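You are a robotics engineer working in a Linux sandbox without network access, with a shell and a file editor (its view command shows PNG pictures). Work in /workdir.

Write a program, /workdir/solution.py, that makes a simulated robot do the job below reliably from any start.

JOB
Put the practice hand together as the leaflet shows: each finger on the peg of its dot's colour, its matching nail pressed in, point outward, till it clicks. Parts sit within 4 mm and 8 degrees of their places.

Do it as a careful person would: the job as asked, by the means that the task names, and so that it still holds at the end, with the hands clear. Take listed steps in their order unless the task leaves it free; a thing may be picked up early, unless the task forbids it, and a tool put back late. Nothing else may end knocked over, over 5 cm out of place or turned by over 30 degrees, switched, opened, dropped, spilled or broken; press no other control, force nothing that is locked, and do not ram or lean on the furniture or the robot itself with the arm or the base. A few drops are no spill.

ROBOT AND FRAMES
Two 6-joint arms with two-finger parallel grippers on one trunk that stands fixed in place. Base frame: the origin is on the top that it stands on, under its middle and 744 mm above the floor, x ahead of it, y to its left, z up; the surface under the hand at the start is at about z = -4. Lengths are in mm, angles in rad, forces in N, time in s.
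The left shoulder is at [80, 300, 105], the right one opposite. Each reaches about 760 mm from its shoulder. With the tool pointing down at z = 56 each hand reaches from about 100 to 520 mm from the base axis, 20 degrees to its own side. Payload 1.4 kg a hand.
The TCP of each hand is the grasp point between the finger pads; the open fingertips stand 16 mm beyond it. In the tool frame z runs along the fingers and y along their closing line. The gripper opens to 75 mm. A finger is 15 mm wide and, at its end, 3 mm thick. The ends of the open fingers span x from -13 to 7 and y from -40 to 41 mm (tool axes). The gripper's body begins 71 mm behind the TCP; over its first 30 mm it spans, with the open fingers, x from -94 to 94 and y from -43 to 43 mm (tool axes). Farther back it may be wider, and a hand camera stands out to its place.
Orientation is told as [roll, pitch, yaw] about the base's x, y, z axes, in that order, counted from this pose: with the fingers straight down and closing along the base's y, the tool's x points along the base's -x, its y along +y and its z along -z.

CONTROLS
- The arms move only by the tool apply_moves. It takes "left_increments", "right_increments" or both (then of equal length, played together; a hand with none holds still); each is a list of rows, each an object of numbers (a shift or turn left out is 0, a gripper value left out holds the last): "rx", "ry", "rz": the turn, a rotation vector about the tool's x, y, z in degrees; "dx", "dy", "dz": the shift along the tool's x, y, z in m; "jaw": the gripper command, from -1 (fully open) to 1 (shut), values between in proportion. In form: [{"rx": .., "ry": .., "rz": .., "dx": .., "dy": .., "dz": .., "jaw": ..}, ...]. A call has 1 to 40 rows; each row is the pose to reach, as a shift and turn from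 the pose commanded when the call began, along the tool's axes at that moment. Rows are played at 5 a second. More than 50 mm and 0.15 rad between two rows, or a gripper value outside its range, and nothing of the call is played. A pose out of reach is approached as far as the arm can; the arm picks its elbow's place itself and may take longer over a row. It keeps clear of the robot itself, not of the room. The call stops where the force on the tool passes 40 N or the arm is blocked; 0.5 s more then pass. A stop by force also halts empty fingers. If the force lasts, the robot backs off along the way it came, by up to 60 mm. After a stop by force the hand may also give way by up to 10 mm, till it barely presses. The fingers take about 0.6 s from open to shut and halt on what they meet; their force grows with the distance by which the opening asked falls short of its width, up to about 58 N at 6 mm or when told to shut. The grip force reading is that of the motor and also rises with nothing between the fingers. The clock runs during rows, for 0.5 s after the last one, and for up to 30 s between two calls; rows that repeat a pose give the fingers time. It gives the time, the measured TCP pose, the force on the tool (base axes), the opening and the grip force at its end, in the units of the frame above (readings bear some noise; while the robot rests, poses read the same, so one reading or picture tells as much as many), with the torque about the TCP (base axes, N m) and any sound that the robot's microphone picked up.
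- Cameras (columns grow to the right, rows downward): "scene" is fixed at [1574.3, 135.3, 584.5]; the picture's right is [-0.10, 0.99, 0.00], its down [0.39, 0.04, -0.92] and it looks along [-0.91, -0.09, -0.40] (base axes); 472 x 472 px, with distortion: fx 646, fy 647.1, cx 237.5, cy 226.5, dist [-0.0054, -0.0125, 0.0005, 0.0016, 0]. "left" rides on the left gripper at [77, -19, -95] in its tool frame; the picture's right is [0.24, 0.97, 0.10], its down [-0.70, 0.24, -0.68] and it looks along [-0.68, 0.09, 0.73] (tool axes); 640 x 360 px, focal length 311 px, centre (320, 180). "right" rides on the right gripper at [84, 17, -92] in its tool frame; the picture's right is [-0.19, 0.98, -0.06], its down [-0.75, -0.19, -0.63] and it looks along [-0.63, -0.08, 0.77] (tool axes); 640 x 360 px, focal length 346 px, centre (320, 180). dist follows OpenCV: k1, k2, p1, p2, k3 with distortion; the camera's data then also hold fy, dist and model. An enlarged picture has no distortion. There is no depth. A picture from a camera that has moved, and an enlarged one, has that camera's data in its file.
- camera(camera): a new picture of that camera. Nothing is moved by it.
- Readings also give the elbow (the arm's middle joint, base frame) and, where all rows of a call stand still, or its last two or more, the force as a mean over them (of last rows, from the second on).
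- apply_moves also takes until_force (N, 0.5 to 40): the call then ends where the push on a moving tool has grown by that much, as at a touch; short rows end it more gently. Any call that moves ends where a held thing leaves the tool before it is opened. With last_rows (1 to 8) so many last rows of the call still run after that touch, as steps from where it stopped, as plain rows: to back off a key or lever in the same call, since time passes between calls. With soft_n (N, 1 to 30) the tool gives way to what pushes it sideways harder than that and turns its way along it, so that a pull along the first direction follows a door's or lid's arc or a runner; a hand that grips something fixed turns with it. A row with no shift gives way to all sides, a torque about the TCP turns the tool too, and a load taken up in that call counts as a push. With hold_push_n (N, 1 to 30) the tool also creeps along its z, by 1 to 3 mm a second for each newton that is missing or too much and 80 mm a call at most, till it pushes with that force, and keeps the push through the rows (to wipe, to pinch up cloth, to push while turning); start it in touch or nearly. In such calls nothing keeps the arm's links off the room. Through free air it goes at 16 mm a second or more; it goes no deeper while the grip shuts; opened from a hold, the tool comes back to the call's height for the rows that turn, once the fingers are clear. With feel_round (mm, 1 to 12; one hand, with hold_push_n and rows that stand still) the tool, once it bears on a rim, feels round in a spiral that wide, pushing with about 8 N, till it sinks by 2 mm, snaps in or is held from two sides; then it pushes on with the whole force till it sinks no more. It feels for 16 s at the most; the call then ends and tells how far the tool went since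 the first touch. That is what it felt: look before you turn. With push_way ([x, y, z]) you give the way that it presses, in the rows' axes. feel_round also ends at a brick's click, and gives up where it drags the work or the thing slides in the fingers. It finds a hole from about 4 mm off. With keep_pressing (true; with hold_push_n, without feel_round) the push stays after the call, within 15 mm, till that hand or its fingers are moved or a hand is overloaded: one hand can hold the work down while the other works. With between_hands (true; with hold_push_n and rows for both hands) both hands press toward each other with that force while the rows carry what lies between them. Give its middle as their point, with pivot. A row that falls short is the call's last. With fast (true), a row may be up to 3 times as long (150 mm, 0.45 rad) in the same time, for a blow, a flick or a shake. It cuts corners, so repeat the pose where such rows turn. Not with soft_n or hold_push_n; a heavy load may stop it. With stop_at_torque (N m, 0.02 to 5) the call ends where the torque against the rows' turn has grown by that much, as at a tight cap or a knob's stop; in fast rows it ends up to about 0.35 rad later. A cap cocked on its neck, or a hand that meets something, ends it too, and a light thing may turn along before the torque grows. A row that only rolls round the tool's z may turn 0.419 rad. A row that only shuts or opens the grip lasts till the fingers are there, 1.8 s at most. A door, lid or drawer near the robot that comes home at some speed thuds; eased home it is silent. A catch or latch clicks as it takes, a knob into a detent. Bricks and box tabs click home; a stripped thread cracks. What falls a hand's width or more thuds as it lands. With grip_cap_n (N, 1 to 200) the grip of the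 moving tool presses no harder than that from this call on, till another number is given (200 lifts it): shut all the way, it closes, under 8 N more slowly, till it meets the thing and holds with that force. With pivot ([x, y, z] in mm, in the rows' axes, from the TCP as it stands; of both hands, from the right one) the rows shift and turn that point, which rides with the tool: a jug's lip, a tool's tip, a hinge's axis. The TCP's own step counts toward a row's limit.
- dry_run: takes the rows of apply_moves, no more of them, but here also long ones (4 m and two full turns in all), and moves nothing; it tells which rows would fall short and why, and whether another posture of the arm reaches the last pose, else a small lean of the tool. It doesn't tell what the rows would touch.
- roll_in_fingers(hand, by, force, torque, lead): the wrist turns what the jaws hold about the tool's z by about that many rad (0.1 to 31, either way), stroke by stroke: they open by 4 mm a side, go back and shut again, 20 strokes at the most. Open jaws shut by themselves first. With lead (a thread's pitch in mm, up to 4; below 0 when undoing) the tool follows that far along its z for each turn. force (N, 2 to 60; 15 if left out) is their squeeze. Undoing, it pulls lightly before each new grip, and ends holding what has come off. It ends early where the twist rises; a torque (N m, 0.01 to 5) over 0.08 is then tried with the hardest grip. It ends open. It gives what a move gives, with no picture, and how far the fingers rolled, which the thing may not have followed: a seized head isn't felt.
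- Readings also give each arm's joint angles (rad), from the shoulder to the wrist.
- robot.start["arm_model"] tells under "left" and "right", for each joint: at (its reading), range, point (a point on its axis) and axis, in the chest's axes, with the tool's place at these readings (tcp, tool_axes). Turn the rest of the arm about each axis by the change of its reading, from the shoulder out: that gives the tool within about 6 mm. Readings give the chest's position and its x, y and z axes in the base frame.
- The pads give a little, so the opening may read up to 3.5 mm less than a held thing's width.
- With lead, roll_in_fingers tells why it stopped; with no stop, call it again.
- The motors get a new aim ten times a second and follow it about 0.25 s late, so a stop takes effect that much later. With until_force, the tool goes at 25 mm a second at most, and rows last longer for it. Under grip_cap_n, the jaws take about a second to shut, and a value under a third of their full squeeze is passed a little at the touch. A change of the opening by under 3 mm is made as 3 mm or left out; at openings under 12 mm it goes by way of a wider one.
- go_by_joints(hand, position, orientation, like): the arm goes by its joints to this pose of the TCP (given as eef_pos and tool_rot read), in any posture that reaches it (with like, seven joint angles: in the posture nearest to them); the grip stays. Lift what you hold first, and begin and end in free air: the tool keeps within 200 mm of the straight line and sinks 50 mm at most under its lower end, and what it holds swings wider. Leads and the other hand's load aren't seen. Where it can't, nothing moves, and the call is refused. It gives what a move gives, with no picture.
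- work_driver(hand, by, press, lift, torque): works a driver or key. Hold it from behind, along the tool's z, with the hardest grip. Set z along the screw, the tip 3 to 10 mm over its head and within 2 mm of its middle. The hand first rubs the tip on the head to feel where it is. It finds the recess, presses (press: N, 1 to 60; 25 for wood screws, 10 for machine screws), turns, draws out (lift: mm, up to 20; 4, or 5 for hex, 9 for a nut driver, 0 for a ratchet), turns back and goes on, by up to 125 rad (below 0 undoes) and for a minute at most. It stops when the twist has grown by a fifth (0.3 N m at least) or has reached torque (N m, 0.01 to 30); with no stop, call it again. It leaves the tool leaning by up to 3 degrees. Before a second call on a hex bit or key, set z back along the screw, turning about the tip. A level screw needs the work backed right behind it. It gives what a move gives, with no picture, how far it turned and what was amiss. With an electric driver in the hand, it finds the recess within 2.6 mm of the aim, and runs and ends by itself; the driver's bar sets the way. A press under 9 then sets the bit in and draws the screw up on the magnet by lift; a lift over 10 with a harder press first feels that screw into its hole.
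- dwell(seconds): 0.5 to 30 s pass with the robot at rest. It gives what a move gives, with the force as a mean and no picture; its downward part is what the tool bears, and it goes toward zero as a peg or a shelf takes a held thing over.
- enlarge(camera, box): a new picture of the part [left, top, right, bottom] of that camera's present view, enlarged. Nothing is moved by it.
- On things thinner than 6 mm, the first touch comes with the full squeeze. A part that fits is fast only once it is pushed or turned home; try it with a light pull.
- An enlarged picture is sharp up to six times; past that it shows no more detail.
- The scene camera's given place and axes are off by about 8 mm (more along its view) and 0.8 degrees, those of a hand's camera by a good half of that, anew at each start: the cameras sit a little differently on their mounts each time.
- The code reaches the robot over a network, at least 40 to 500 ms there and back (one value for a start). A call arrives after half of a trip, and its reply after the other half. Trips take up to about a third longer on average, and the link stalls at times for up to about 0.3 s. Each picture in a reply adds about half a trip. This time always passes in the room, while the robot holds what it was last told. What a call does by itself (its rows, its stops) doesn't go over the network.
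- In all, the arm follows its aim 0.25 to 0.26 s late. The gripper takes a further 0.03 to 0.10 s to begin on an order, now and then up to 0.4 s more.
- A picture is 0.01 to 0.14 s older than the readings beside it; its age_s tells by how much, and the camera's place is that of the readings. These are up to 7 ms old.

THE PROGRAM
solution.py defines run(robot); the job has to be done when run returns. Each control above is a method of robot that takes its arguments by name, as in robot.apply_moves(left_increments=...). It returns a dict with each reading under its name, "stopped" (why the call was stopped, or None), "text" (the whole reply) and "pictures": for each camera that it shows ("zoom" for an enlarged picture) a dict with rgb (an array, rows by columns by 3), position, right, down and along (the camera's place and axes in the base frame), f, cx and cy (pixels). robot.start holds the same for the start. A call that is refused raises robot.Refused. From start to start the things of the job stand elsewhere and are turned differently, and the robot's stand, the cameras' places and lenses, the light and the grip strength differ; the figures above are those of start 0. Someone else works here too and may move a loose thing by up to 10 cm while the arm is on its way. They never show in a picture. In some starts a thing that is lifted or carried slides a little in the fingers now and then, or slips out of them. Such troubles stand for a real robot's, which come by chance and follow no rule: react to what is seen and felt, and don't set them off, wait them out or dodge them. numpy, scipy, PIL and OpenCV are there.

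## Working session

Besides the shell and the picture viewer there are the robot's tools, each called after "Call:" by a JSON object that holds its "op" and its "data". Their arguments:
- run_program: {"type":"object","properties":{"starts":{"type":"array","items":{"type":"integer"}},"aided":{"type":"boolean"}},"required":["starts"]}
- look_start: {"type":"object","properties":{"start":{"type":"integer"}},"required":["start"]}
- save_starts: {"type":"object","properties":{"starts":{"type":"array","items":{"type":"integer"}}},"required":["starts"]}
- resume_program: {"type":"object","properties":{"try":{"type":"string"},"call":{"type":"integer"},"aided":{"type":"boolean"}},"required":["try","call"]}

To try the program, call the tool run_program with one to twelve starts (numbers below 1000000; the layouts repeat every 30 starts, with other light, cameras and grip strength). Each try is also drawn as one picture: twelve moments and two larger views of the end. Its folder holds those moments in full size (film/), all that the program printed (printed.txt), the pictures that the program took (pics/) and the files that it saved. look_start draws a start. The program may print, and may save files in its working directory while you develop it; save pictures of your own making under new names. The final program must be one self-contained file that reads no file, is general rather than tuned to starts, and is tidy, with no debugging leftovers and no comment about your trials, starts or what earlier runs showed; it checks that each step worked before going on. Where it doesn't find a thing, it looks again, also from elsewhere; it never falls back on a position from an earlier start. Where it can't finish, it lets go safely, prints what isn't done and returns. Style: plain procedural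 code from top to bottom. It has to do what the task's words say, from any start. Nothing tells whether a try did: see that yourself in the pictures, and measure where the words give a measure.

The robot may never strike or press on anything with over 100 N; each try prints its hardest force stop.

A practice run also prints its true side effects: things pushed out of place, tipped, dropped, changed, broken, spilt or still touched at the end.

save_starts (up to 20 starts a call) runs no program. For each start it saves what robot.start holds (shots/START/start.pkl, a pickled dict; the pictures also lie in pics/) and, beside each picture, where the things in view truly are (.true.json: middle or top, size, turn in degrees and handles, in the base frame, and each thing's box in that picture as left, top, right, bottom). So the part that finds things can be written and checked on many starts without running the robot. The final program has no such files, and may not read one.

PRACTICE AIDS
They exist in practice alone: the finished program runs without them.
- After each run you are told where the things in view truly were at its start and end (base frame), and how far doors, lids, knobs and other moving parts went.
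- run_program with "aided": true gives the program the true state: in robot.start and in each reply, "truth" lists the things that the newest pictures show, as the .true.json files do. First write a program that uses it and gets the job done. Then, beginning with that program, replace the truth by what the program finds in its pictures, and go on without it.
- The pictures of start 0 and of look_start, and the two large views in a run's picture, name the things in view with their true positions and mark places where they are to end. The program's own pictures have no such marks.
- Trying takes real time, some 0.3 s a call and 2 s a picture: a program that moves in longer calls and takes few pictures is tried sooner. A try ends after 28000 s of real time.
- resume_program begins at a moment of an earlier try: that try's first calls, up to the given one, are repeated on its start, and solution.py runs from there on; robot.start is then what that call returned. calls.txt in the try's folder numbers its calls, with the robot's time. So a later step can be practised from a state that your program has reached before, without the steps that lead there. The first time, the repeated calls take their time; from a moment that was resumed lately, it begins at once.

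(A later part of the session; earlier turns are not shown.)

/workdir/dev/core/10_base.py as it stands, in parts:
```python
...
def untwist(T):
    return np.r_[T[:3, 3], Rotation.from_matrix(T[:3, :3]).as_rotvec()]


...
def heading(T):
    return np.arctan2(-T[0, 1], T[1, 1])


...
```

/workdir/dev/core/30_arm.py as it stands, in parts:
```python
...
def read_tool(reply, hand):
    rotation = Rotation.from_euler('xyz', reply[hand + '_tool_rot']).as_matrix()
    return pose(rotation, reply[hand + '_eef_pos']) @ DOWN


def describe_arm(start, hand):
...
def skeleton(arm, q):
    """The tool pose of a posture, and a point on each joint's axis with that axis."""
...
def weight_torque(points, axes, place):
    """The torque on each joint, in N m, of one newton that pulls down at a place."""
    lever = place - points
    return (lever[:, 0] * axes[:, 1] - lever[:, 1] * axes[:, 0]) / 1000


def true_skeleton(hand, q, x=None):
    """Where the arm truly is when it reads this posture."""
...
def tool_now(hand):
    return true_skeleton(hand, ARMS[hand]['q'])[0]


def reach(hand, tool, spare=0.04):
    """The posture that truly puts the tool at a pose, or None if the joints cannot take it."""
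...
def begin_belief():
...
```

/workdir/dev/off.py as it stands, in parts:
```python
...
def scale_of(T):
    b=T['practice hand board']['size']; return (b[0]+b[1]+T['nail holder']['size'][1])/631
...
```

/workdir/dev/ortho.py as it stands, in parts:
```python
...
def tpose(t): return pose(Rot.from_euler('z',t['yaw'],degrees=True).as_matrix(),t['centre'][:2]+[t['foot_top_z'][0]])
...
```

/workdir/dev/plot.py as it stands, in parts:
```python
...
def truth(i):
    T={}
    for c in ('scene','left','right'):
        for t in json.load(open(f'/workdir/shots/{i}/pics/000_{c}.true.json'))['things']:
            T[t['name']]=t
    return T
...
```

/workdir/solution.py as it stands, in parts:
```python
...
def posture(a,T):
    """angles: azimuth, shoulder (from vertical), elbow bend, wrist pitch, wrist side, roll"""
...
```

```bash
cd /workdir && cat dev/x2.py dev/kin.py dev/plot.py dev/mont.py dev/ortho.py && sed -n 1,60p dev/off.py
```

```text
import numpy as np, time, pickle
from scipy.spatial.transform import Rotation as Rot
DOWN=np.diag([-1.,1,-1])
def pose(R,p):
    T=np.eye(4);T[:3,:3]=R;T[:3,3]=p;return T
def read_pose(r,h):
    return pose(Rot.from_euler('xyz',r[h+'_tool_rot']).as_matrix()@DOWN,r[h+'_eef_pos'])
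def rows_to(A,B,jaw=None,step=30,n=None):
    D=np.linalg.inv(A)@B
    rv=Rot.from_matrix(D[:3,:3]).as_rotvec(); d=D[:3,3]
    n=n or int(max(1,np.ceil(np.linalg.norm(d)/step),np.ceil(np.linalg.norm(rv)/0.12)))
    rows=[]
    for k in range(1,n+1):
        a=np.degrees(rv)*k/n; s=d*k/n/1000
        rows.append(dict(rx=a[0],ry=a[1],rz=a[2],dx=s[0],dy=s[1],dz=s[2]))
        if jaw is not None: rows[-1]['jaw']=jaw
    return rows
def P(x,y,z,yaw=0,pitch=0,roll=0):
    return pose(Rot.from_euler('xyz',np.radians([roll,pitch,yaw])).as_matrix()@DOWN,[x,y,z])
def goj(robot,h,T):
    return robot.go_by_joints(hand=h,position=list(T[:3,3]),orientation=list(Rot.from_matrix(T[:3,:3]@DOWN).as_euler('xyz')))
def show(r,h,tag=''):
    print(tag,r['clock'],r[h+'_eef_pos'],r[h+'_tool_rot'],'F',r[h+'_wrist_force'],'w',r[h+'_grip_width'],r[h+'_gripper_force'],r[h+'_joint angles'],r['stopped'])
LOG=[]
def snap(robot,h,pts=(),tag=''):
    r=robot.dwell(seconds=0.5)
    p=robot.camera(camera=h)['pictures'][h]
    e=dict(tag=tag,h=h,r={k:v for k,v in r.items() if k not in('pictures','text')},pics=[p])
    R=np.c_[p['right'],p['down'],p['along']]
    for X,half in pts:
        c=R.T@(np.array(X)-p['position']); u=p['f']*c[0]/c[2]+320; v=p['f']*c[1]/c[2]+180
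        hh=min(180,max(30,p['f']*half/c[2])); hw=hh*16/9
        u=np.clip(u,hw,640-hw); v=np.clip(v,hh,360-hh)
        e['pics'].append(robot.enlarge(camera=h,box=[int(u-hw),int(v-hh),int(u+hw),int(v+hh)])['pictures']['zoom'])
    LOG.append(e)
def jaw(robot,h,w,**k):
    return robot.apply_moves(**{h+'_increments':[dict(jaw=1-2*w/75)]*2},**k)
def save():
    pickle.dump(LOG,open('log.pkl','wb'))
def mount(start,h):
    p=start['pictures'][h]
    return np.linalg.inv(read_pose(start,h))@pose(np.c_[p['right'],p['down'],p['along']],p['position'])
def view(M,X,yaw,tilt,d,zmin):
    T=P(0,0,0,yaw,tilt); C=T@M; ray=C[:3,:3]@np.array([0,-0.27,1]); ray/=np.linalg.norm(ray)
    d=max(d,(zmin+C[2,3]-X[2])/-ray[2])
    T[:3,3]=np.array(X)-d*ray-C[:3,3]
    return T
import numpy as np
from scipy.spatial.transform import Rotation as Rot
def unit(v):
    return v/np.linalg.norm(v)
def arm_geometry(start,hand):
    m=start['arm_model'][hand]
    pt=np.array(m['point'])+[0,0,start['chest position'][2]]; ax=np.array(m['axis']); q=np.array(m['at'])
    R=np.array(m['tool_axes']).T; tcp=np.array(m['tcp'])+[0,0,start['chest position'][2]]
    wrist=pt[6]+ax[6]*((pt[5]-pt[6])@ax[6])
    a=dict(foot=pt[0][:2],out=np.linalg.norm(pt[1][:2]-pt[0][:2]),height=pt[1][2],upper=np.linalg.norm(pt[3]-pt[1]),fore=np.linalg.norm(pt[4]-pt[3]),neck=np.linalg.norm(wrist-pt[4]),wrist=R.T@(wrist-tcp))
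    T=np.eye(4);T[:3,:3]=R;T[:3,3]=tcp
    g,_=posture(a,T)
    idx=[0,1,3,4,5,6]
    a['sign']=np.sign([ax[0][2],1,1,1,ax[5][:2]@unit(pt[4][:2]-pt[0][:2]),ax[6][2]])
    a['zero']=g-a['sign']*q[idx]
    a['range']=np.sort(a['zero'][:,None]+a['sign'][:,None]*np.array(m['range'])[idx],axis=1)
    return a
def posture(a,T):
    """angles: azimuth, shoulder (from vertical), elbow bend, wrist pitch, wrist side, roll"""
    R=T[:3,:3]; W=T[:3,3]+R@a['wrist']
    az=np.arctan2(W[1]-a['foot'][1],W[0]-a['foot'][0])
    e=np.array([np.cos(az),np.sin(az),0]); n=np.array([-e[1],e[0],0])
    z=R[:,2]; side=np.arcsin(np.clip(z@n,-1,1)); u=unit(z-(z@n)*n)
    S=np.r_[a['foot'],a['height']]+a['out']*e; K=W-a['neck']*u
    d=np.linalg.norm(K-S); U,F=a['upper'],a['fore']
    if d>U+F: return None,None
    sh=np.arctan2((K-S)@e,(K-S)[2])-np.arccos(np.clip((U*U+d*d-F*F)/(2*U*d),-1,1))
    el=np.pi-np.arccos(np.clip((U*U+F*F-d*d)/(2*U*F),-1,1))
    pitch=np.pi-np.arctan2(u@e,-u[2])-sh-el
    f=np.cross(u,n); y0=np.cross(f,z)
    roll=np.arctan2(-R[:,0]@y0,-R[:,0]@f)
    E=S+U*(np.sin(sh)*e+[0,0,np.cos(sh)])
    return np.array([az,sh,el,pitch,side,roll]),np.array([S,E,K,W])
def forward(a,g):
    Rz=Rot.from_rotvec([0,0,g[0]]).as_matrix(); p=np.r_[a['foot'],a['height']]+a['out']*Rz[:,0]; R=Rz
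    for k,L in ((1,a['upper']),(2,a['fore']),(3,a['neck'])):
        R=R@Rot.from_rotvec([0,g[k],0]).as_matrix(); p=p+L*R[:,2]
    R=R@Rot.from_rotvec([-g[4],0,0]).as_matrix()@Rot.from_rotvec([0,0,-g[5]]).as_matrix()
    T=np.eye(4);T[:3,:3]=R;T[:3,3]=p-R@a['wrist'];return T
def feasible(a,T,m=0.05):
    g,_=posture(a,T)
    return g is not None and (g>a['range'][:,0]+m).all() and (g<a['range'][:,1]-m).all() and g[2]>0.35
CMD={}; A={}
def play(robot,h,path,**k):
    for i in range(0,len(path),40):
        rows=[rows_to(CMD[h],T,n=1)[0] for T in path[i:i+40]]
        r=robot.apply_moves(**{h+'_increments':rows},**k); CMD[h]=path[i:i+40][-1].copy()
        if r['stopped'] or 'out of reach' in r['text']:
            print('STOP',r['text'][-300:]); CMD[h]=read_pose(r,h); goj(robot,h,CMD[h]); break
    return r
def jpath(a,T0,T1):
    g0,g1=posture(a,T0)[0],posture(a,T1)[0]; d=g1-g0
    n=int(max(abs(d[0])+abs(d[5])+abs(d[1:4].sum())+abs(d[4]),1.5*abs(d[:3]).max())/0.1)+1
    return [forward(a,g0+d*k/n) for k in range(1,n+1)]
def up(T,z=100):
    T=T.copy(); T[2,3]=max(T[2,3],z); return T
def travel(robot,h,T):
    a=A[h]; return play(robot,h,jpath(a,CMD[h],up(CMD[h]))+jpath(a,up(CMD[h]),up(T))+jpath(a,up(T),T))
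def setup(robot):
    for h in ('left','right'):
        A[h]=arm_geometry(robot.start,h); CMD[h]=read_pose(robot.start,h); goj(robot,h,CMD[h])
import numpy as np
from scipy.spatial.transform import Rotation as Rot
def unit(v):
    return v/np.linalg.norm(v)
def arm_geometry(start,hand):
    m=start['arm_model'][hand]
    pt=np.array(m['point'])+[0,0,start['chest position'][2]]; ax=np.array(m['axis']); q=np.array(m['at'])
    R=np.array(m['tool_axes']).T; tcp=np.array(m['tcp'])+[0,0,start['chest position'][2]]
    wrist=pt[6]+ax[6]*((pt[5]-pt[6])@ax[6])
    a=dict(foot=pt[0][:2],out=np.linalg.norm(pt[1][:2]-pt[0][:2]),height=pt[1][2],upper=np.linalg.norm(pt[3]-pt[1]),fore=np.linalg.norm(pt[4]-pt[3]),neck=np.linalg.norm(wrist-pt[4]),wrist=R.T@(wrist-tcp))
    T=np.eye(4);T[:3,:3]=R;T[:3,3]=tcp
    g,_=posture(a,T)
    idx=[0,1,3,4,5,6]
    a['sign']=np.sign([ax[0][2],1,1,1,ax[5][:2]@unit(pt[4][:2]-pt[0][:2]),ax[6][2]])
    a['zero']=g-a['sign']*q[idx]
    a['range']=np.sort(a['zero'][:,None]+a['sign'][:,None]*np.array(m['range'])[idx],axis=1)
    return a
def posture(a,T):
    """angles: azimuth, shoulder (from vertical), elbow bend, wrist pitch, wrist side, roll"""
    R=T[:3,:3]; W=T[:3,3]+R@a['wrist']
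    az=np.arctan2(W[1]-a['foot'][1],W[0]-a['foot'][0])
    e=np.array([np.cos(az),np.sin(az),0]); n=np.array([-e[1],e[0],0])
    z=R[:,2]; side=np.arcsin(np.clip(z@n,-1,1)); u=unit(z-(z@n)*n)
    S=np.r_[a['foot'],a['height']]+a['out']*e; K=W-a['neck']*u
    d=np.linalg.norm(K-S); U,F=a['upper'],a['fore']
    if d>U+F: return None,None
    sh=np.arctan2((K-S)@e,(K-S)[2])-np.arccos(np.clip((U*U+d*d-F*F)/(2*U*d),-1,1))
    el=np.pi-np.arccos(np.clip((U*U+F*F-d*d)/(2*U*F),-1,1))
    pitch=np.pi-np.arctan2(u@e,-u[2])-sh-el
    f=np.cross(u,n); y0=np.cross(f,z)
    roll=np.arctan2(-R[:,0]@y0,-R[:,0]@f)
    E=S+U*(np.sin(sh)*e+[0,0,np.cos(sh)])
    return np.array([az,sh,el,pitch,side,roll]),np.array([S,E,K,W])
def forward(a,g):
    Rz=Rot.from_rotvec([0,0,g[0]]).as_matrix(); p=np.r_[a['foot'],a['height']]+a['out']*Rz[:,0]; R=Rz
    for k,L in ((1,a['upper']),(2,a['fore']),(3,a['neck'])):
        R=R@Rot.from_rotvec([0,g[k],0]).as_matrix(); p=p+L*R[:,2]
    R=R@Rot.from_rotvec([-g[4],0,0]).as_matrix()@Rot.from_rotvec([0,0,-g[5]]).as_matrix()
    T=np.eye(4);T[:3,:3]=R;T[:3,3]=p-R@a['wrist'];return T
def feasible(a,T,m=0.05):
    g,_=posture(a,T)
    return g is not None and (g>a['range'][:,0]+m).all() and (g<a['range'][:,1]-m).all() and g[2]>0.35
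import cv2, numpy as np, json, pickle
def truth(i):
    T={}
    for c in ('scene','left','right'):
        for t in json.load(open(f'/workdir/shots/{i}/pics/000_{c}.true.json'))['things']:
            T[t['name']]=t
    return T
if __name__=='__main__':
  ims=[]
  for i in range(30):
    T=truth(i)
    s=pickle.load(open(f'shots/{i}/start.pkl','rb'))
    im=np.full((290,320,3),255,np.uint8)
    P=lambda x,y:(int(160-y*0.3),int(270-x*0.3))
    for y in (300,-300):
        cv2.circle(im,P(60,y),8,(0,0,0),-1); cv2.circle(im,P(60,y),int(500*.3),(200,200,200),1)
    cv2.circle(im,P(0,0),12,(0,0,0),-1)
    for n,t in T.items():
        c=t['centre'];a=np.radians(t['yaw']);sx,sy=t['size'][:2]
        pts=[P(c[0]+u*sx/2*np.cos(a)-v*sy/2*np.sin(a),c[1]+u*sx/2*np.sin(a)+v*sy/2*np.cos(a)) for u,v in((1,1),(1,-1),(-1,-1),(-1,1))]
        col=(0,0,255) if 'finger' in n or 'thumb' in n else (255,0,0) if 'nail' in n else (0,140,0) if 'leaf' in n else (0,0,0)
        cv2.polylines(im,[np.array(pts)],True,col,1)
        if 'board' in n: cv2.line(im,P(*c[:2]),P(c[0]-100*np.sin(a),c[1]+100*np.cos(a)),col,2)
    cv2.putText(im,str(i),(5,15),0,0.5,(0,0,0)); cv2.rectangle(im,(0,0),(319,289),(0,0,0))
    ims.append(im)
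  cv2.imwrite('pics/lay.png',np.vstack([np.hstack(ims[r*6:r*6+6]) for r in range(5)]))
  for i in range(40):
    T=truth(i); s=pickle.load(open(f'shots/{i}/start.pkl','rb')); p=s['pictures']['scene']
    b=T.get('practice hand board');h=T.get('nail holder');l=T.get('leaflet')
    print(i,len(T),p['position'],p['f'],p['rgb'].shape[:2],p.get('model'),'head' if 'head pan, tilt' in s else '',b['centre'],b['size'],b['yaw'],b['foot_top_z'],h and (h['centre'],h['yaw'],h['size']),l and (l['centre'],l['yaw'],l['size']))
import sys, cv2, numpy as np
def mont(files,out,cols=3,scale=1.0):
    ims=[]
    for f in files:
        im=cv2.imread(f) if isinstance(f,str) else f.copy()
        if scale!=1: im=cv2.resize(im,None,fx=scale,fy=scale,interpolation=cv2.INTER_AREA if scale<1 else cv2.INTER_CUBIC)
        if isinstance(f,str): cv2.putText(im,f.split('/')[-1][:-4],(3,12),0,0.4,(0,255,255),1)
        ims.append(im)
    h=max(i.shape[0] for i in ims); w=max(i.shape[1] for i in ims)
    cols=min(cols,len(ims))
    rows=(len(ims)+cols-1)//cols
    M=np.zeros((rows*h,cols*w,3),np.uint8)
    for k,i in enumerate(ims): M[k//cols*h:k//cols*h+i.shape[0],k%cols*w:k%cols*w+i.shape[1]]=i
    cv2.imwrite(out,M)
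if __name__=='__main__':
    mont(sys.argv[3:],'/workdir/pics/m.png',int(sys.argv[1]),float(sys.argv[2]))
import sys; sys.path.insert(0,'/workdir/dev')
from x0 import *; from mont import mont; from plot import truth
import cv2, json
def load(f):
    p=json.load(open(f[:-4]+'.json')); p['rgb']=cv2.imread(f)[...,::-1].copy(); return p
def cam(p): return pose(np.c_[p['right'],p['down'],p['along']],p['position'])
def tpose(t): return pose(Rot.from_euler('z',t['yaw'],degrees=True).as_matrix(),t['centre'][:2]+[t['foot_top_z'][0]])
def ortho(p,C,T,z,xr,yr,k,s=1,grid=10,plane='xy'):
    xs=np.arange(xr[0],xr[1],1/k); ys=np.arange(yr[1],yr[0],-1/k); X,Y=np.meshgrid(xs,ys)
    Q=np.stack([X,Y,X*0+z] if plane=='xy' else [X*0+z,X,Y] if plane=='yz' else [X,X*0+z,Y],-1)*s; M=np.linalg.inv(C)@T; c=Q@M[:3,:3].T+M[:3,3]
    im=cv2.remap(p['rgb'][...,::-1],(p['f']*c[...,0]/c[...,2]+p['cx']-.5).astype('f4'),(p['f']*c[...,1]/c[...,2]+p['cy']-.5).astype('f4'),cv2.INTER_CUBIC).copy()
    for x in range(int(np.ceil(xr[0]/grid))*grid,xr[1],grid):
        cv2.putText(im,str(x),(int((x-xr[0])*k)-8,10),0,0.33,(0,255,255))
        for y in range(int(np.ceil(yr[0]/grid))*grid,yr[1],grid):
            cv2.circle(im,(int((x-xr[0])*k),int((yr[1]-y)*k)),1,(0,255,0),-1); cv2.putText(im,str(y),(0,int((yr[1]-y)*k)+3),0,0.33,(0,255,255))
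    return im
from ortho import *
from edge import *
import shapes as S, os
import scipy.sparse as sp
np.set_printoptions(precision=2,suppress=True,linewidth=200)
def twist(d): return pose(Rot.from_rotvec(d[3:]).as_matrix(),d[:3])
def loadP():
    P={k:np.array(v[0],float) for k,v in S.P0.items()}
    if os.path.exists('/workdir/dev/P.pkl'):
        for k,v in pickle.load(open('/workdir/dev/P.pkl','rb')).items():
            if k in P and P[k].shape==v.shape: P[k]=v
    return P
def saveP(P): pickle.dump(P,open('/workdir/dev/P.pkl','wb'))
def build(fn,P,mute=False): return [piece(v,c,0 if mute else w,l) for v,c,w,l in fn(P)]
def bundle(views,objs,P,free,sched,step=5,flat=False):
    """views: dict(C0,C,sig(6),pivot,pics,objs(list of keys),mask(list of (fn,M cam))); objs: key->dict(fn,T0,T,sig,s)"""
    idx={};n=0
    for k in free: idx[k]=n; n+=P[k].size
    ns=n
    for k in objs: idx['o',k]=n; n+=6
    for k in range(len(views)): idx['v',k]=n; n+=6
    for reach in sched:
        for o in objs.values():
            raw=o['fn'](P); o['pieces']=[piece(*x) for x in raw]; o['V']=np.vstack([x[0] for x in raw]); o['off']=np.cumsum([0]+[len(x[0]) for x in raw]); o['dV']=[];o['dI']=[]
            for k in free:
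                for j in range(P[k].size):
                    P[k].flat[j]+=1e-4; d=(np.vstack([x[0] for x in o['fn'](P)])-o['V'])/1e-4; P[k].flat[j]-=1e-4
                    if np.abs(d).max()>1e-6: o['dV'].append(d); o['dI'].append(idx[k]+j)
            o['dV']=np.array(o['dV']).reshape(-1,len(o['V']),3)
        H=np.zeros((n,n)); g=np.zeros(n); allr=[]
        for vi,v in enumerate(views):
            Ci=np.linalg.inv(v['C']); v['res']=[]
            if 'mp' not in v: v['mp']=[(build(fn,P,True),M) for fn,M in v.get('mask',[])]
            for pic in v['pics']:
                keys=pic.get('objs',v['objs'])
                things=[(objs[k]['pieces'],Ci@objs[k]['T']@np.diag([objs[k]['s']]*3+[1])) for k in keys]+v['mp']
                r,out=outline(pic,things,step)
                pic['dr']=None
                if not len(r): continue
                zoom=pic['f']/320; R=max(3,reach*zoom)
                off,w,_=edges(pic,r,out,R)
                sg=np.hypot(0.5,0.1*pic['f']/r[:,4]); c=np.maximum(sg*1.5,R*0.35 if reach>2 else 0)
                w=w*(1 if flat else r[:,11]**2)/sg**2/(1+(off/c)**2)**2*0.1
                pic['dr']=(r,off,w)
                for t,k in enumerate(keys):
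                    m=(r[:,8]==t)&(w>0)
                    if not m.any(): continue
                    o=objs[k]; q=r[m]; i=o['off'][q[:,9].astype(int)]+q[:,6].astype(int); j=o['off'][q[:,9].astype(int)]+q[:,7].astype(int); a=q[:,5:6]
                    X=(o['V'][i]*(1-a)+o['V'][j]*a)*o['s']; M=Ci@o['T']; cc=X@M[:3,:3].T+M[:3,3]
                    gc=pic['f']/cc[:,2:]*np.c_[q[:,2:4],-(q[:,2:4]*cc[:,:2]).sum(1)/cc[:,2]]; go=gc@M[:3,:3]
                    Js=np.einsum('pnk,nk->np',o['dV'][:,i]*(1-a)+o['dV'][:,j]*a,go)*o['s']
                    J=np.c_[Js,go,np.cross(X,go),-gc,-np.cross(cc,gc)]
                    I=np.r_[o['dI'],idx['o',k]+np.arange(6),idx['v',vi]+np.arange(6)].astype(int)
                    ww=w[m]*np.where((X[:,2]<4.5)&(out[m]==0)&(q[:,10]!=2),0.7 if flat else 0.15,1)
                    H[np.ix_(I,I)]+=J.T@(J*ww[:,None]); g[I]+=J.T@(ww*off[m]); v['res'].append(off[m]*cc[:,2]/pic['f'])
            v['res']=np.concatenate(v['res']) if v['res'] else np.zeros(1); allr.append(v['res'])
        for k in free:
            sg=np.broadcast_to(np.array(S.P0[k][1],float),P[k].shape).ravel(); I=idx[k]+np.arange(P[k].size)
            H[I,I]+=1/sg**2; g[I]+=(np.array(S.P0[k][0],float)-P[k]).ravel()/sg**2
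        for key,T,T0,sg,piv in [(('o',k),o['T'],o['T0'],o['sig'],np.zeros(3)) for k,o in objs.items()]+[(('v',k),v['C'],v['C0'],v['sig'],v['pivot']) for k,v in enumerate(views)]:
```

View /workdir/start0/pics/000_scene.png

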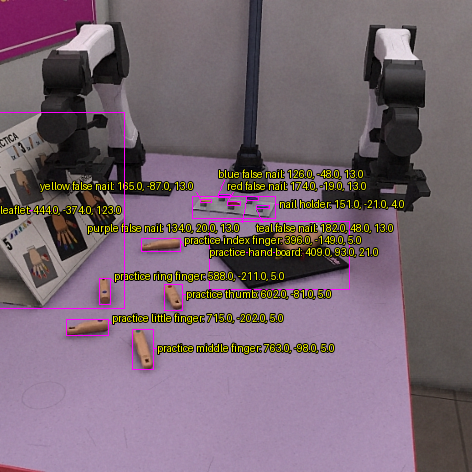

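View /workdir/pics/lay.png

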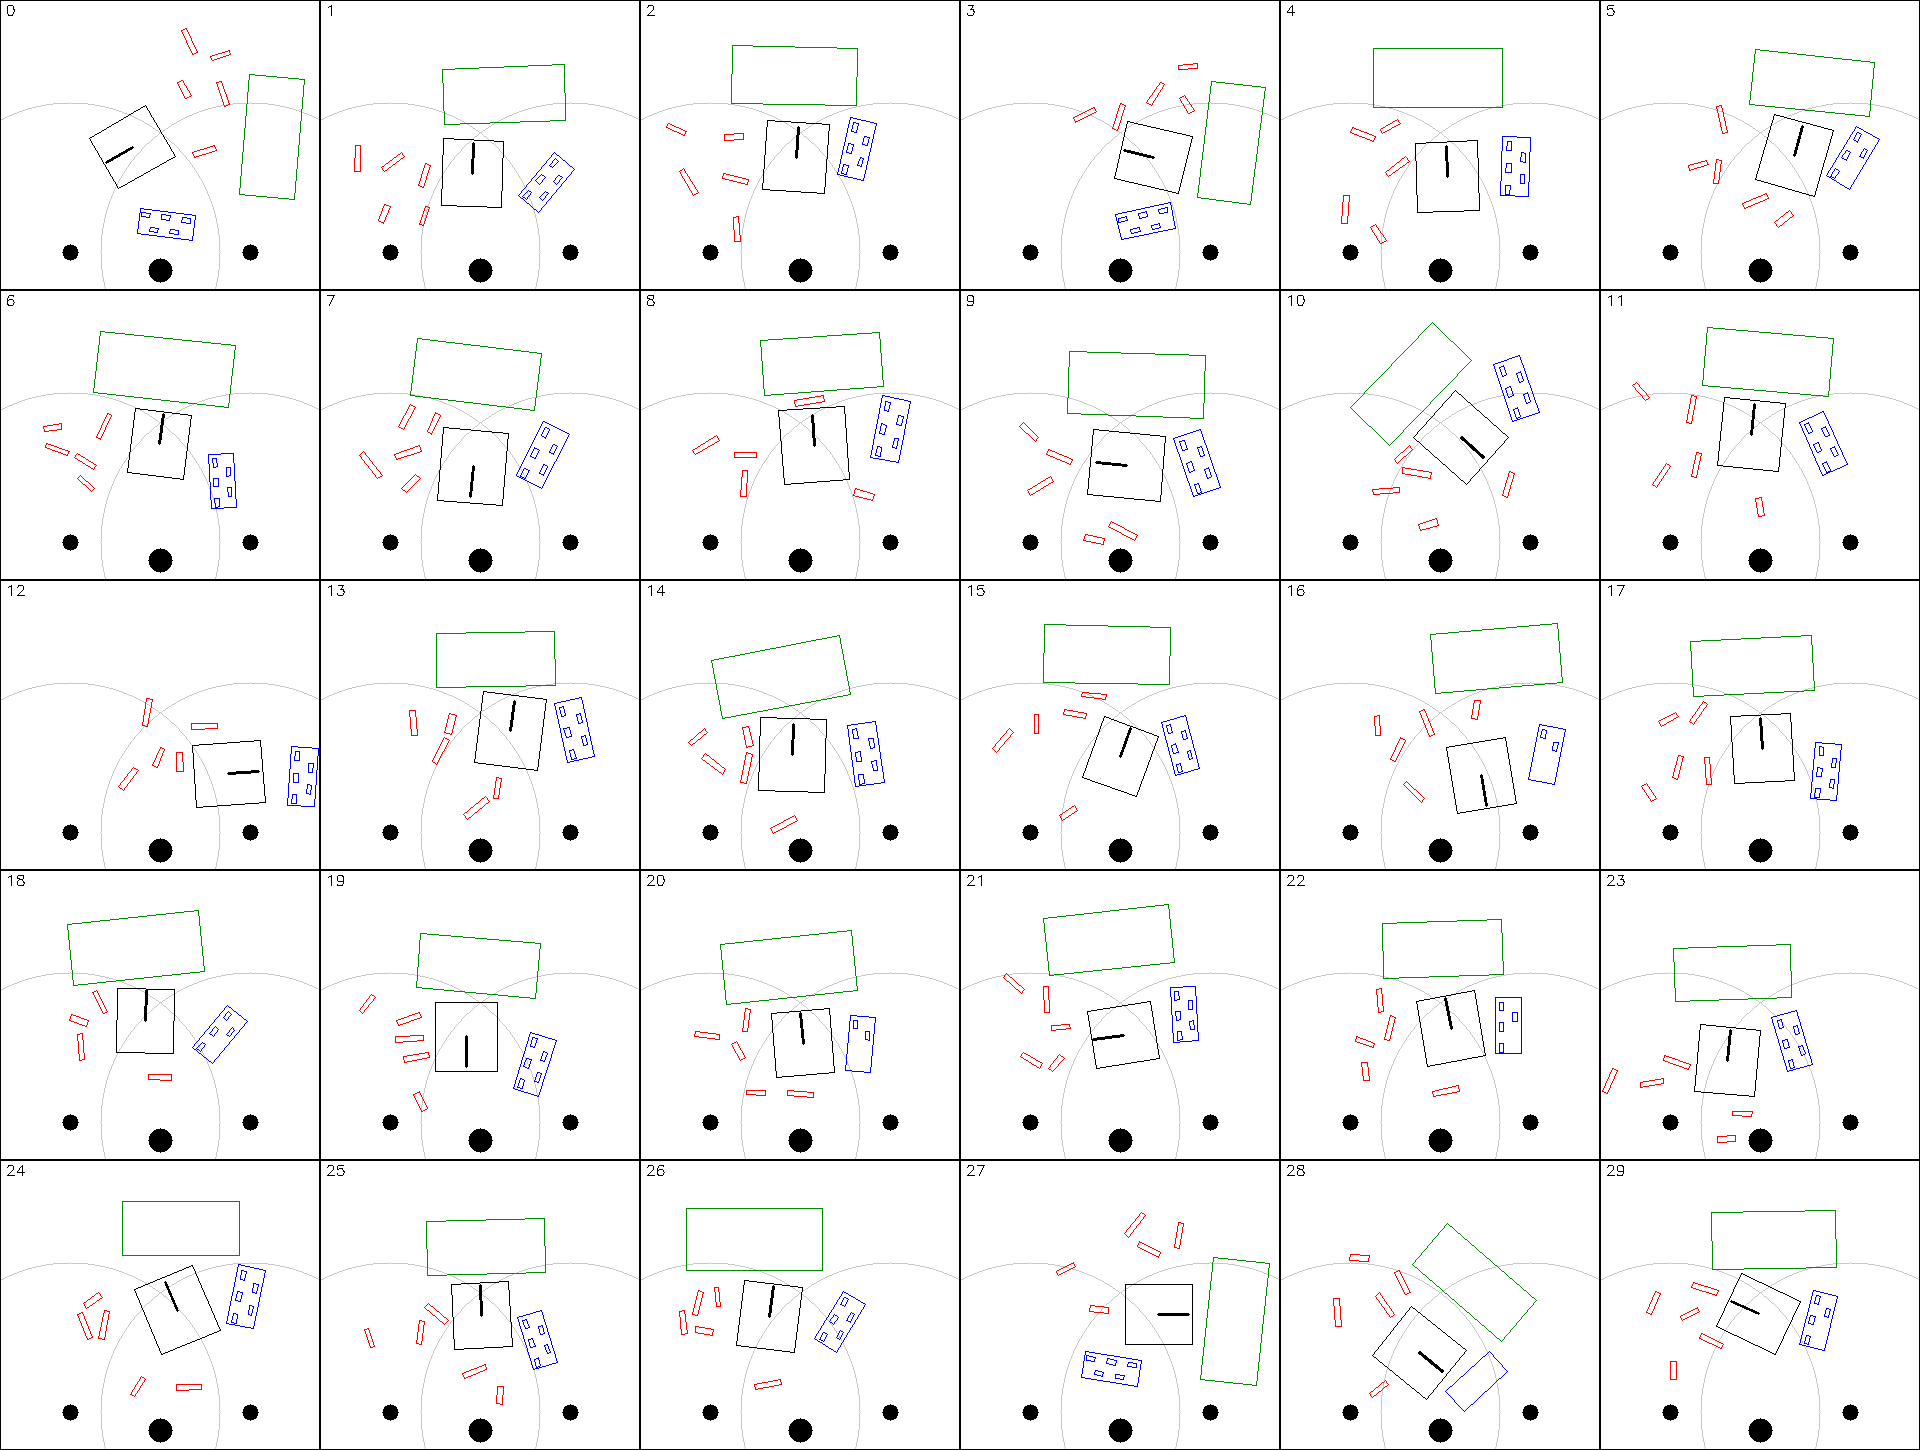

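```bash
cd /workdir && sed -n 60,120p dev/off.py && ls runs/010_start7/pics | head -60 | tr '\n' ' ' && python3 dev/mont.py 3 0.8 $(ls runs/010_start7/pics/*_right.png | head -9) && cat shots/7/pics/000_scene.true.json | head -c 1500
```

```text
        for key,T,T0,sg,piv in [(('o',k),o['T'],o['T0'],o['sig'],np.zeros(3)) for k,o in objs.items()]+[(('v',k),v['C'],v['C0'],v['sig'],v['pivot']) for k,v in enumerate(views)]:
            D=np.linalg.inv(T)@T0; e=np.r_[D[:3,:3]@piv+D[:3,3]-piv,Rot.from_matrix(D[:3,:3]).as_rotvec()]; I=idx[key]+np.arange(6)
            J=np.eye(6); J[:3,3:]=np.cross(np.eye(3),piv).T; J/=np.array(sg)[:,None]
            H[np.ix_(I,I)]+=J.T@J; g[I]+=J.T@(e/sg)
        d=np.linalg.solve(H,g)
        for k in free: P[k]+=d[idx[k]:idx[k]+P[k].size].reshape(P[k].shape)
        for k,o in objs.items(): o['T']=o['T']@twist(d[idx['o',k]:][:6])
        for k,v in enumerate(views): v['C']=v['C']@twist(d[idx['v',k]:][:6])
    a=np.abs(np.concatenate(allr)); print('reach',reach,'n',len(a),'med mm %.3f'%np.median(a),'p90 %.3f'%np.percentile(a,90))
    return {k:np.sqrt(np.diag(np.linalg.inv(H)))[idx[k]:idx[k]+P[k].size].reshape(P[k].shape) for k in free}
def drawn(pic):
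    im=pic['rgb'][...,::-1].copy()
    if pic.get('dr') is None: return im
    r,off,w=pic['dr']
    for q,o,ww in zip(r,off,w):
        c=(0,0,255) if ww==0 else (0,255,0) if abs(o)<1.5 else (255,255,0)
        cv2.line(im,(int(round(q[0])),int(round(q[1]))),(int(round(q[0]+o*q[2]*(ww>0))),int(round(q[1]+o*q[3]*(ww>0)))),c,1)
    return im
FN=dict(zip(S.COL,['practice thumb','practice index finger','practice middle finger','practice ring finger','practice little finger']))
def scale_of(T):
    b=T['practice hand board']['size']; return (b[0]+b[1]+T['nail holder']['size'][1])/631
def world(T):
    s=scale_of(T); sig=[.3,.3,.3,1e-4,1e-4,.005]; O={}
    def add(k,fn,t): O[k]=dict(fn=fn,T=tpose(t),T0=tpose(t),sig=sig,s=s)
    add('board',S.board,T['practice hand board']); add('holder',S.holder,T['nail holder'])
    for i,c in enumerate(S.COL):
        if FN[c] in T: add(c,lambda P,i=i:S.finger(P,i),T[FN[c]])
    return O
def mkview(e,keys):
    C=cam(e['pics'][0]); h=e['h']; T=read_pose(e['r'],h); M=np.linalg.inv(C)@T; w=e['r'][h+'_grip_width']
    return dict(C=C.copy(),C0=C,sig=[8,8,8,.06,.06,.06],pivot=M[:3,3],pics=e['pics'],objs=keys,mask=[(lambda P:S.jaws(P,w),M)],T=T,h=h,e=e)
def shift_search(v,objs,P,span=72):
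    pic=v['pics'][0]; Ci=np.linalg.inv(v['C'])
    for o in objs.values():
        if 'pieces' not in o: o['pieces']=build(o['fn'],P)
    things=[(objs[k]['pieces'],Ci@objs[k]['T']@np.diag([objs[k]['s']]*3+[1])) for k in v['objs']]
    r,out=outline(pic,things,5)
    t=tones(cv2.GaussianBlur(pic['rgb'].astype('f4'),(0,0),2)); d=TONE[r[:,10].astype(int)]-TONE[out]; d/=np.maximum((d*d).sum(1,keepdims=True),.1)
    g=np.arange(-span,span+1,3); sh=np.stack(np.meshgrid(g,g),-1).reshape(-1,1,2); best=(-1e9,)
    c=np.array([320,180])
    for a in (-.05,0,.05):
      for sc in (.95,1,1.05):
        u=(r[:,:2]-c)@np.array([[np.cos(a),np.sin(a)],[-np.sin(a),np.cos(a)]])*sc+c
        smp=lambda q:cv2.remap(t,(q+sh).astype('f4'),None,cv2.INTER_NEAREST,borderMode=cv2.BORDER_REPLICATE)
        e=smp(u-4*r[:,2:4])-smp(u+4*r[:,2:4]); pr=(e*d).sum(-1); cs=pr/(np.linalg.norm(e,axis=-1)*np.linalg.norm(d,axis=1)+1e-6)
        s=(np.clip(pr,0,.6)*(cs>.8)*r[:,11]).sum(1); k=s.argmax()
        if s[k]>best[0]: best=(s[k],sh[k,0],a,sc)
    _,s,a,sc=best
    v['C']=v['C']@twist(np.r_[0,0,np.median(r[:,4])*(1-1/sc),s[1]/pic['f']*.92,-s[0]/pic['f']*.95,-a])
    return best
def load10(tags,starts=(7,9,17),minq=.33):
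    R=pickle.load(open('/workdir/dev/C10.pkl','rb')); V=[];O={}
    for st in starts:
        L=pickle.load(open(f'/workdir/runs/010_start{st}/log.pkl','rb'))
        o={(st,k):x for k,x in world(truth(st)).items()}; O.update(o)
        for k,e in enumerate(L):
            if (st,k) in R and R[st,k][1]>minq and any(t in e['tag'] for t in tags):
                v=mkview(e,list(o)); v['C']=R[st,k][0].copy(); v['key']=(st,k); V.append(v)
    return V,O
def save10(V):
    R=pickle.load(open('/workdir/dev/C10.pkl','rb'))
000_left.json 000_left.png 000_right.json 000_right.png 000_scene.json 000_scene.png 005_left.json 005_left.png 006_zoom.json 006_zoom.png 010_left.json 010_left.png 011_zoom.json 011_zoom.png 015_left.json 015_left.png 016_zoom.json 016_zoom.png 019_left.json 019_left.png 020_zoom.json 020_zoom.png 025_right.json 025_right.png 026_zoom.json 026_zoom.png 030_right.json 030_right.png 031_zoom.json 031_zoom.png 034_right.json 034_right.png 035_zoom.json 035_zoom.png 039_right.json 039_right.png 040_zoom.json 040_zoom.png 045_left.json 045_left.png 046_zoom.json 046_zoom.png 047_zoom.json 047_zoom.png 051_left.json 051_left.png 052_zoom.json 052_zoom.png 053_zoom.json 053_zoom.png 057_left.json 057_left.png 058_zoom.json 058_zoom.png 059_zoom.json 059_zoom.png 063_left.json 063_left.png 064_zoom.json 064_zoom.png {"time_s": 0.0, "things": [{"name": "practice hand board", "centre": [311.0, 23.0, 19.0], "size": [217.0, 242.0, 55.0], "yaw": 85.0, "tilt": 0, "foot_top_z": [-8.0, 46.0], "box": [210, 191, 287, 263]}, {"name": "practice thumb", "centre": [255.0, 230.0, 2.0], "size": [22.0, 66.0, 21.0], "yaw": -135.0, "tilt": 0, "foot_top_z": [-8.0, 12.0], "box": [181, 217, 200, 231]}, {"name": "practice index finger", "centre": [476.0, 243.0, 2.0], "size": [19.0, 85.0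, 21.0], "yaw": 61.0, "tilt": 0, "foot_top_z": [-8.0, 12.0], "box": [195, 172, 213, 186]}, {"name": "practice middle finger", "centre": [316.0, 364.0, 2.0], "size": [19.0, 98.0, 21.0], "yaw": 128.0, "tilt": 0, "foot_top_z": [-8.0, 12.0], "box": [155, 194, 167, 215]}, {"name": "practice ring finger", "centre": [357.0, 240.0, 2.0], "size": [19.0, 90.0, 21.0], "yaw": 19.0, "tilt": 0, "foot_top_z": [-8.0, 12.0], "box": [183, 199, 208, 205]}, {"name": "practice little finger", "centre": [455.0, 154.0, 2.0], "size": [17.0, 70.0, 21.0], "yaw": 65.0, "tilt": 0, "foot_top_z": [-8.0, 12.0], "box": [217, 180, 231, 193]}, {"name": "red false nail", "centre": [356.0, -184.0, 10.0], "size": [18.0, 31.0, 10.0], "yaw": -117.0, "tilt": 0, "foot_top_z": [5.0, 15.0], "box": [309, 218, 316, 225]}, {"name": "yellow false nail", "centre": [424.0, -219.0, 10.0], "size": [16.0, 31.0, 10.0], "yaw": -117.0, "tilt": 0, "foot_top_z": [5.0, 15.0], "box": [319, 205, 325, 211]}, {"name": "teal false nail", "centre": [289.0, -150.0, 10.0], "size": [16.0, 31.0,
```

View /workdir/pics/m.png

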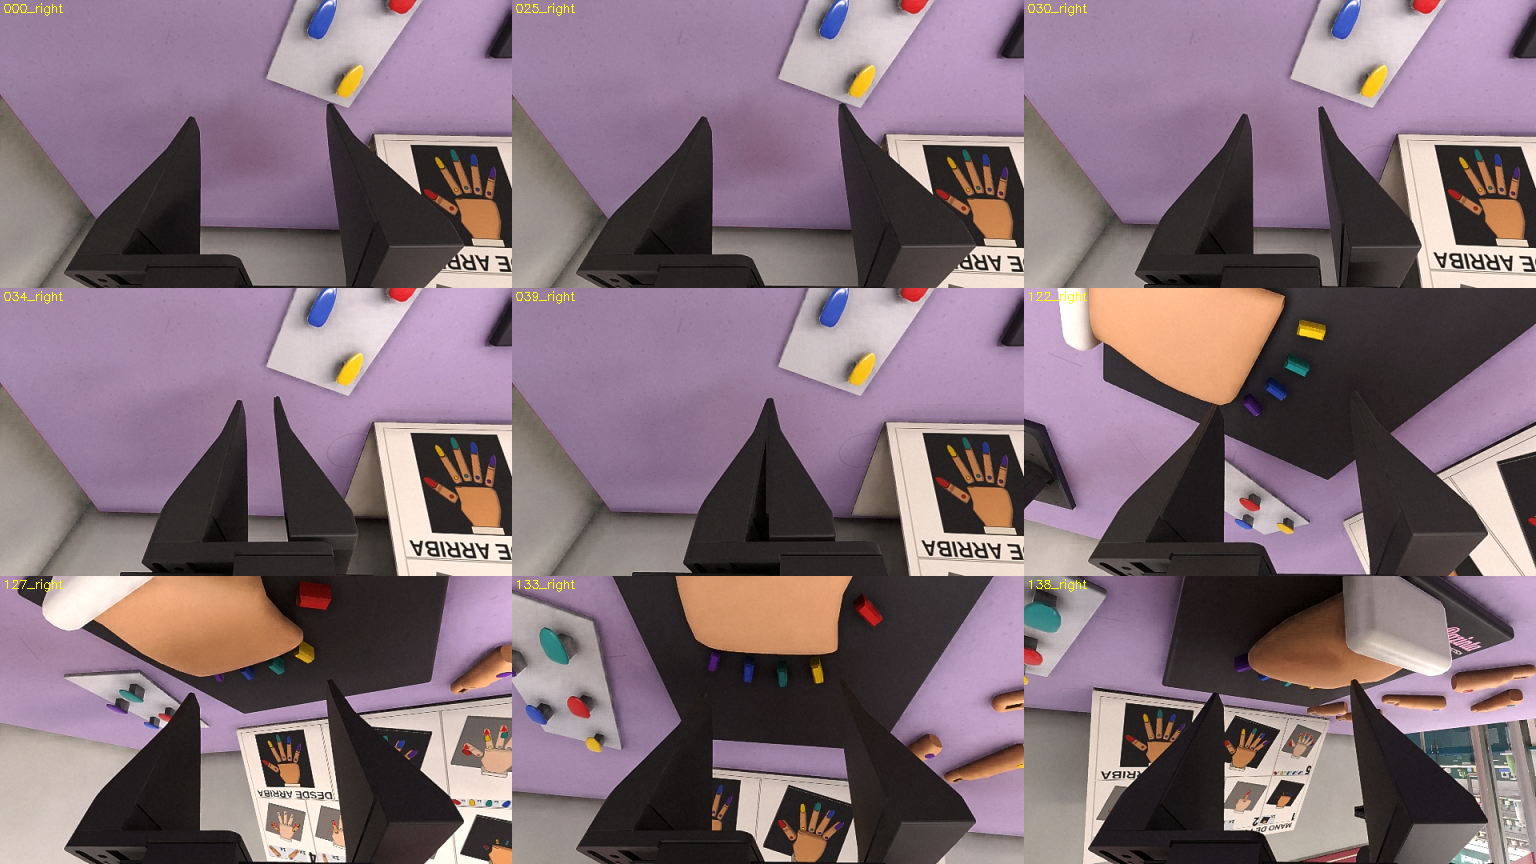

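```bash
cd /workdir && df -h /workdir | tail -1 && cat > dev/mk.py <<'EOF'
import sys, glob
def source(tail=()):
    parts=[open(f).read().strip('\n') for f in sorted(glob.glob('/workdir/dev/core/*.py'))+['/workdir/dev/'+t for t in tail]]
    return '\n\n\n'.join(parts)+'\n'
def load(tail=()):
    import types
    open('/tmp/sol.py','w').write(source(tail))
    m=types.ModuleType('sol'); exec(compile(source(tail),'/tmp/sol.py','exec'),m.__dict__); return m
if __name__=='__main__':
    open('/workdir/solution.py','w').write(source(sys.argv[1:]))
EOF
cat > dev/t.py <<'EOF'
import mk,pickle,time,numpy as np
S=mk.load(); globals().update({k:v for k,v in S.__dict__.items() if k[0]!='_'})
from plot import truth
import off
np.set_printoptions(precision=2,suppress=True,linewidth=200)
st=7
s=pickle.load(open(f'shots/{st}/start.pkl','rb'))
for h in HANDS:
    ARMS[h]=describe_arm(s,h); a=ARMS[h]; print(a['range'].T,a['foot'],a['lengths'],a['wrist'])
    T=read_tool(s,h); q=posture(a,T); print(q,abs(skeleton(a,q)[0]-T).max()); a['q']=q
begin_belief()
print(untwist(np.linalg.inv(T)@tool_now(h)))
t=time.time(); q=reach(h,T); print(time.time()-t,abs(true_skeleton(h,q)[0]-T).max())
T,P,Ax=skeleton(a,q)
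for j in range(6):
    d=(skeleton(a,q+1e-5*np.eye(6)[j])[0][:3,3]-T[:3,3])/1e-5; print(d,np.cross(Ax[j],T[:3,3]-P[j]),weight_torque(P,Ax,T[:3,3])[j]*1000)
L=pickle.load(open(f'runs/010_start{st}/log.pkl','rb'))
print([(k,e['tag'],e['h'][0]) for k,e in enumerate(L)])
import collections
C=collections.Counter()
for i in range(40):
    T=truth(i)
    if 'nail holder' not in T: continue
    H=off.tpose(T['nail holder']); sc=off.scale_of(T)
    for n,t in T.items():
        if t['tilt']: print(i,n,t['tilt'])
        if 'false' in n:
            D=np.linalg.inv(H)@off.tpose(t); C[n,int(round(D[0,3]/sc/23)),int(round(D[1,3]/sc/36)),int(round(heading(D)))]+=1
print(C)
EOF
python3 dev/t.py
```

```text
/dev/vda        252G  2.7G   79G   4% /
[[-3.02 -1.54 -0.21 -1.3  -1.54 -2.06]
 [ 2.58  2.06  2.81  1.78  1.54  2.06]] [ 60.  300.  104.8] [263.98 252.29  74.02] [ -44.02    0.03 -166.29]
[-0.01  0.44  1.08  1.64 -0.    0.01] 1.4210854715202004e-13
[[-2.58 -1.54 -0.2  -1.3  -1.54 -2.06]
 [ 3.02  2.06  2.81  1.78  1.54  2.06]] [  60.  -300.   104.8] [264.05 252.26  73.99] [ -43.93   -0.   -166.31]
[ 0.01  0.45  1.04  1.67  0.   -0.01] 1.5631940186722204e-13
[ 0.4  -0.02  3.24  0.    0.01  0.  ]
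0.0010373592376708984 2.7151829044669284e-05
[ -3.51 338.39   0.  ] [ -3.51 338.39   0.  ] 0.0
[  19.62    0.14 -318.4 ] [  19.62    0.14 -318.4 ] 318.40370115219264
[-218.53   -1.61 -204.37] [-218.53   -1.61 -204.37] 204.3673694720953
[-239.71   -1.76   47.  ] [-239.71   -1.76   47.  ] -46.99867552917592
[ -1.21 166.3    1.03] [ -1.21 166.3    1.02] -1.0245497753031443
[ -0.   -43.93  -0.18] [ -0.   -43.93  -0.18] 0.18068270776763914
[(0, 'jaw', 'l'), (1, 'jaw', 'l'), (2, 'jaw', 'l'), (3, 'jaw', 'l'), (4, 'jaw', 'r'), (5, 'jaw', 'r'), (6, 'jaw', 'r'), (7, 'jaw', 'r'), (8, 'board', 'l'), (9, 'board', 'l'), (10, 'board', 'l'), (11, 'board', 'l'), (12, 'board', 'l'), (13, 'board', 'l'), (14, 'board', 'l'), (15, 'board', 'l'), (16, 'board', 'l'), (17, 'board', 'l'), (18, 'board', 'l'), (19, 'board', 'l'), (20, 'board', 'l'), (21, 'board', 'r'), (22, 'board', 'r'), (23, 'board', 'r'), (24, 'board', 'r'), (25, 'board', 'r'), (26, 'board', 'r'), (27, 'board', 'r'), (28, 'board', 'r'), (29, 'board', 'r'), (30, 'board', 'r'), (31, 'board', 'r'), (32, 'board', 'r'), (33, 'board', 'r'), (34, 'nail red', 'r'), (35, 'nail red', 'r'), (36, 'nail red', 'r'), (37, 'nail red', 'r'), (38, 'nail red', 'r'), (39, 'nail red', 'r'), (40, 'nail yellow', 'r'), (41, 'nail yellow', 'r'), (42, 'nail yellow', 'r'), (43, 'nail yellow', 'r'), (44, 'nail yellow', 'r'), (45, 'nail teal', 'r'), (46, 'nail teal', 'r'), (47, 'nail teal', 'r'), (48, 'nail teal', 'r'), (49, 'nail teal', 'r'), (50, 'nail teal', 'r'), (51, 'nail teal', 'r'), (52, 'nail blue', 'r'), (53, 'nail blue', 'r'), (54, 'nail blue', 'r'), (55, 'nail blue', 'r'), (56, 'nail blue', 'r'), (57, 'nail blue', 'r'), (58, 'nail blue', 'r'), (59, 'nail purple', 'r'), (60, 'nail purple', 'r'), (61, 'nail purple', 'r'), (62, 'nail purple', 'r'),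 (63, 'nail purple', 'r'), (64, 'nail purple', 'r'), (65, 'nail purple', 'r'), (66, 'practice thumb', 'l'), (67, 'practice thumb', 'l'), (68, 'practice thumb', 'l'), (69, 'practice thumb', 'l'), (70, 'practice thumb', 'l'), (71, 'practice thumb', 'l'), (72, 'practice index finger', 'l'), (73, 'practice index finger', 'l'), (74, 'practice index finger', 'l'), (75, 'practice index finger', 'l'), (76, 'practice middle finger', 'l'), (77, 'practice middle finger', 'l'), (78, 'practice middle finger', 'l'), (79, 'practice middle finger', 'l'), (80, 'practice middle finger', 'l'), (81, 'practice middle finger', 'l'), (82, 'practice middle finger', 'l'), (83, 'practice ring finger', 'l'), (84, 'practice ring finger', 'l'), (85, 'practice ring finger', 'l'), (86, 'practice ring finger', 'l'), (87, 'practice ring finger', 'l'), (88, 'practice ring finger', 'l'), (89, 'practice ring finger', 'l'), (90, 'practice little finger', 'l'), (91, 'practice little finger', 'l'), (92, 'practice little finger', 'l'), (93, 'practice little finger', 'l')]
Counter({('yellow false nail', -1, 2, 0): 39, ('blue false nail', 1, 1, 0): 39, ('red false nail', -1, 0, 0): 37, ('teal false nail', -1, -2, 0): 37, ('purple false nail', 1, -1, 0): 33})
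```

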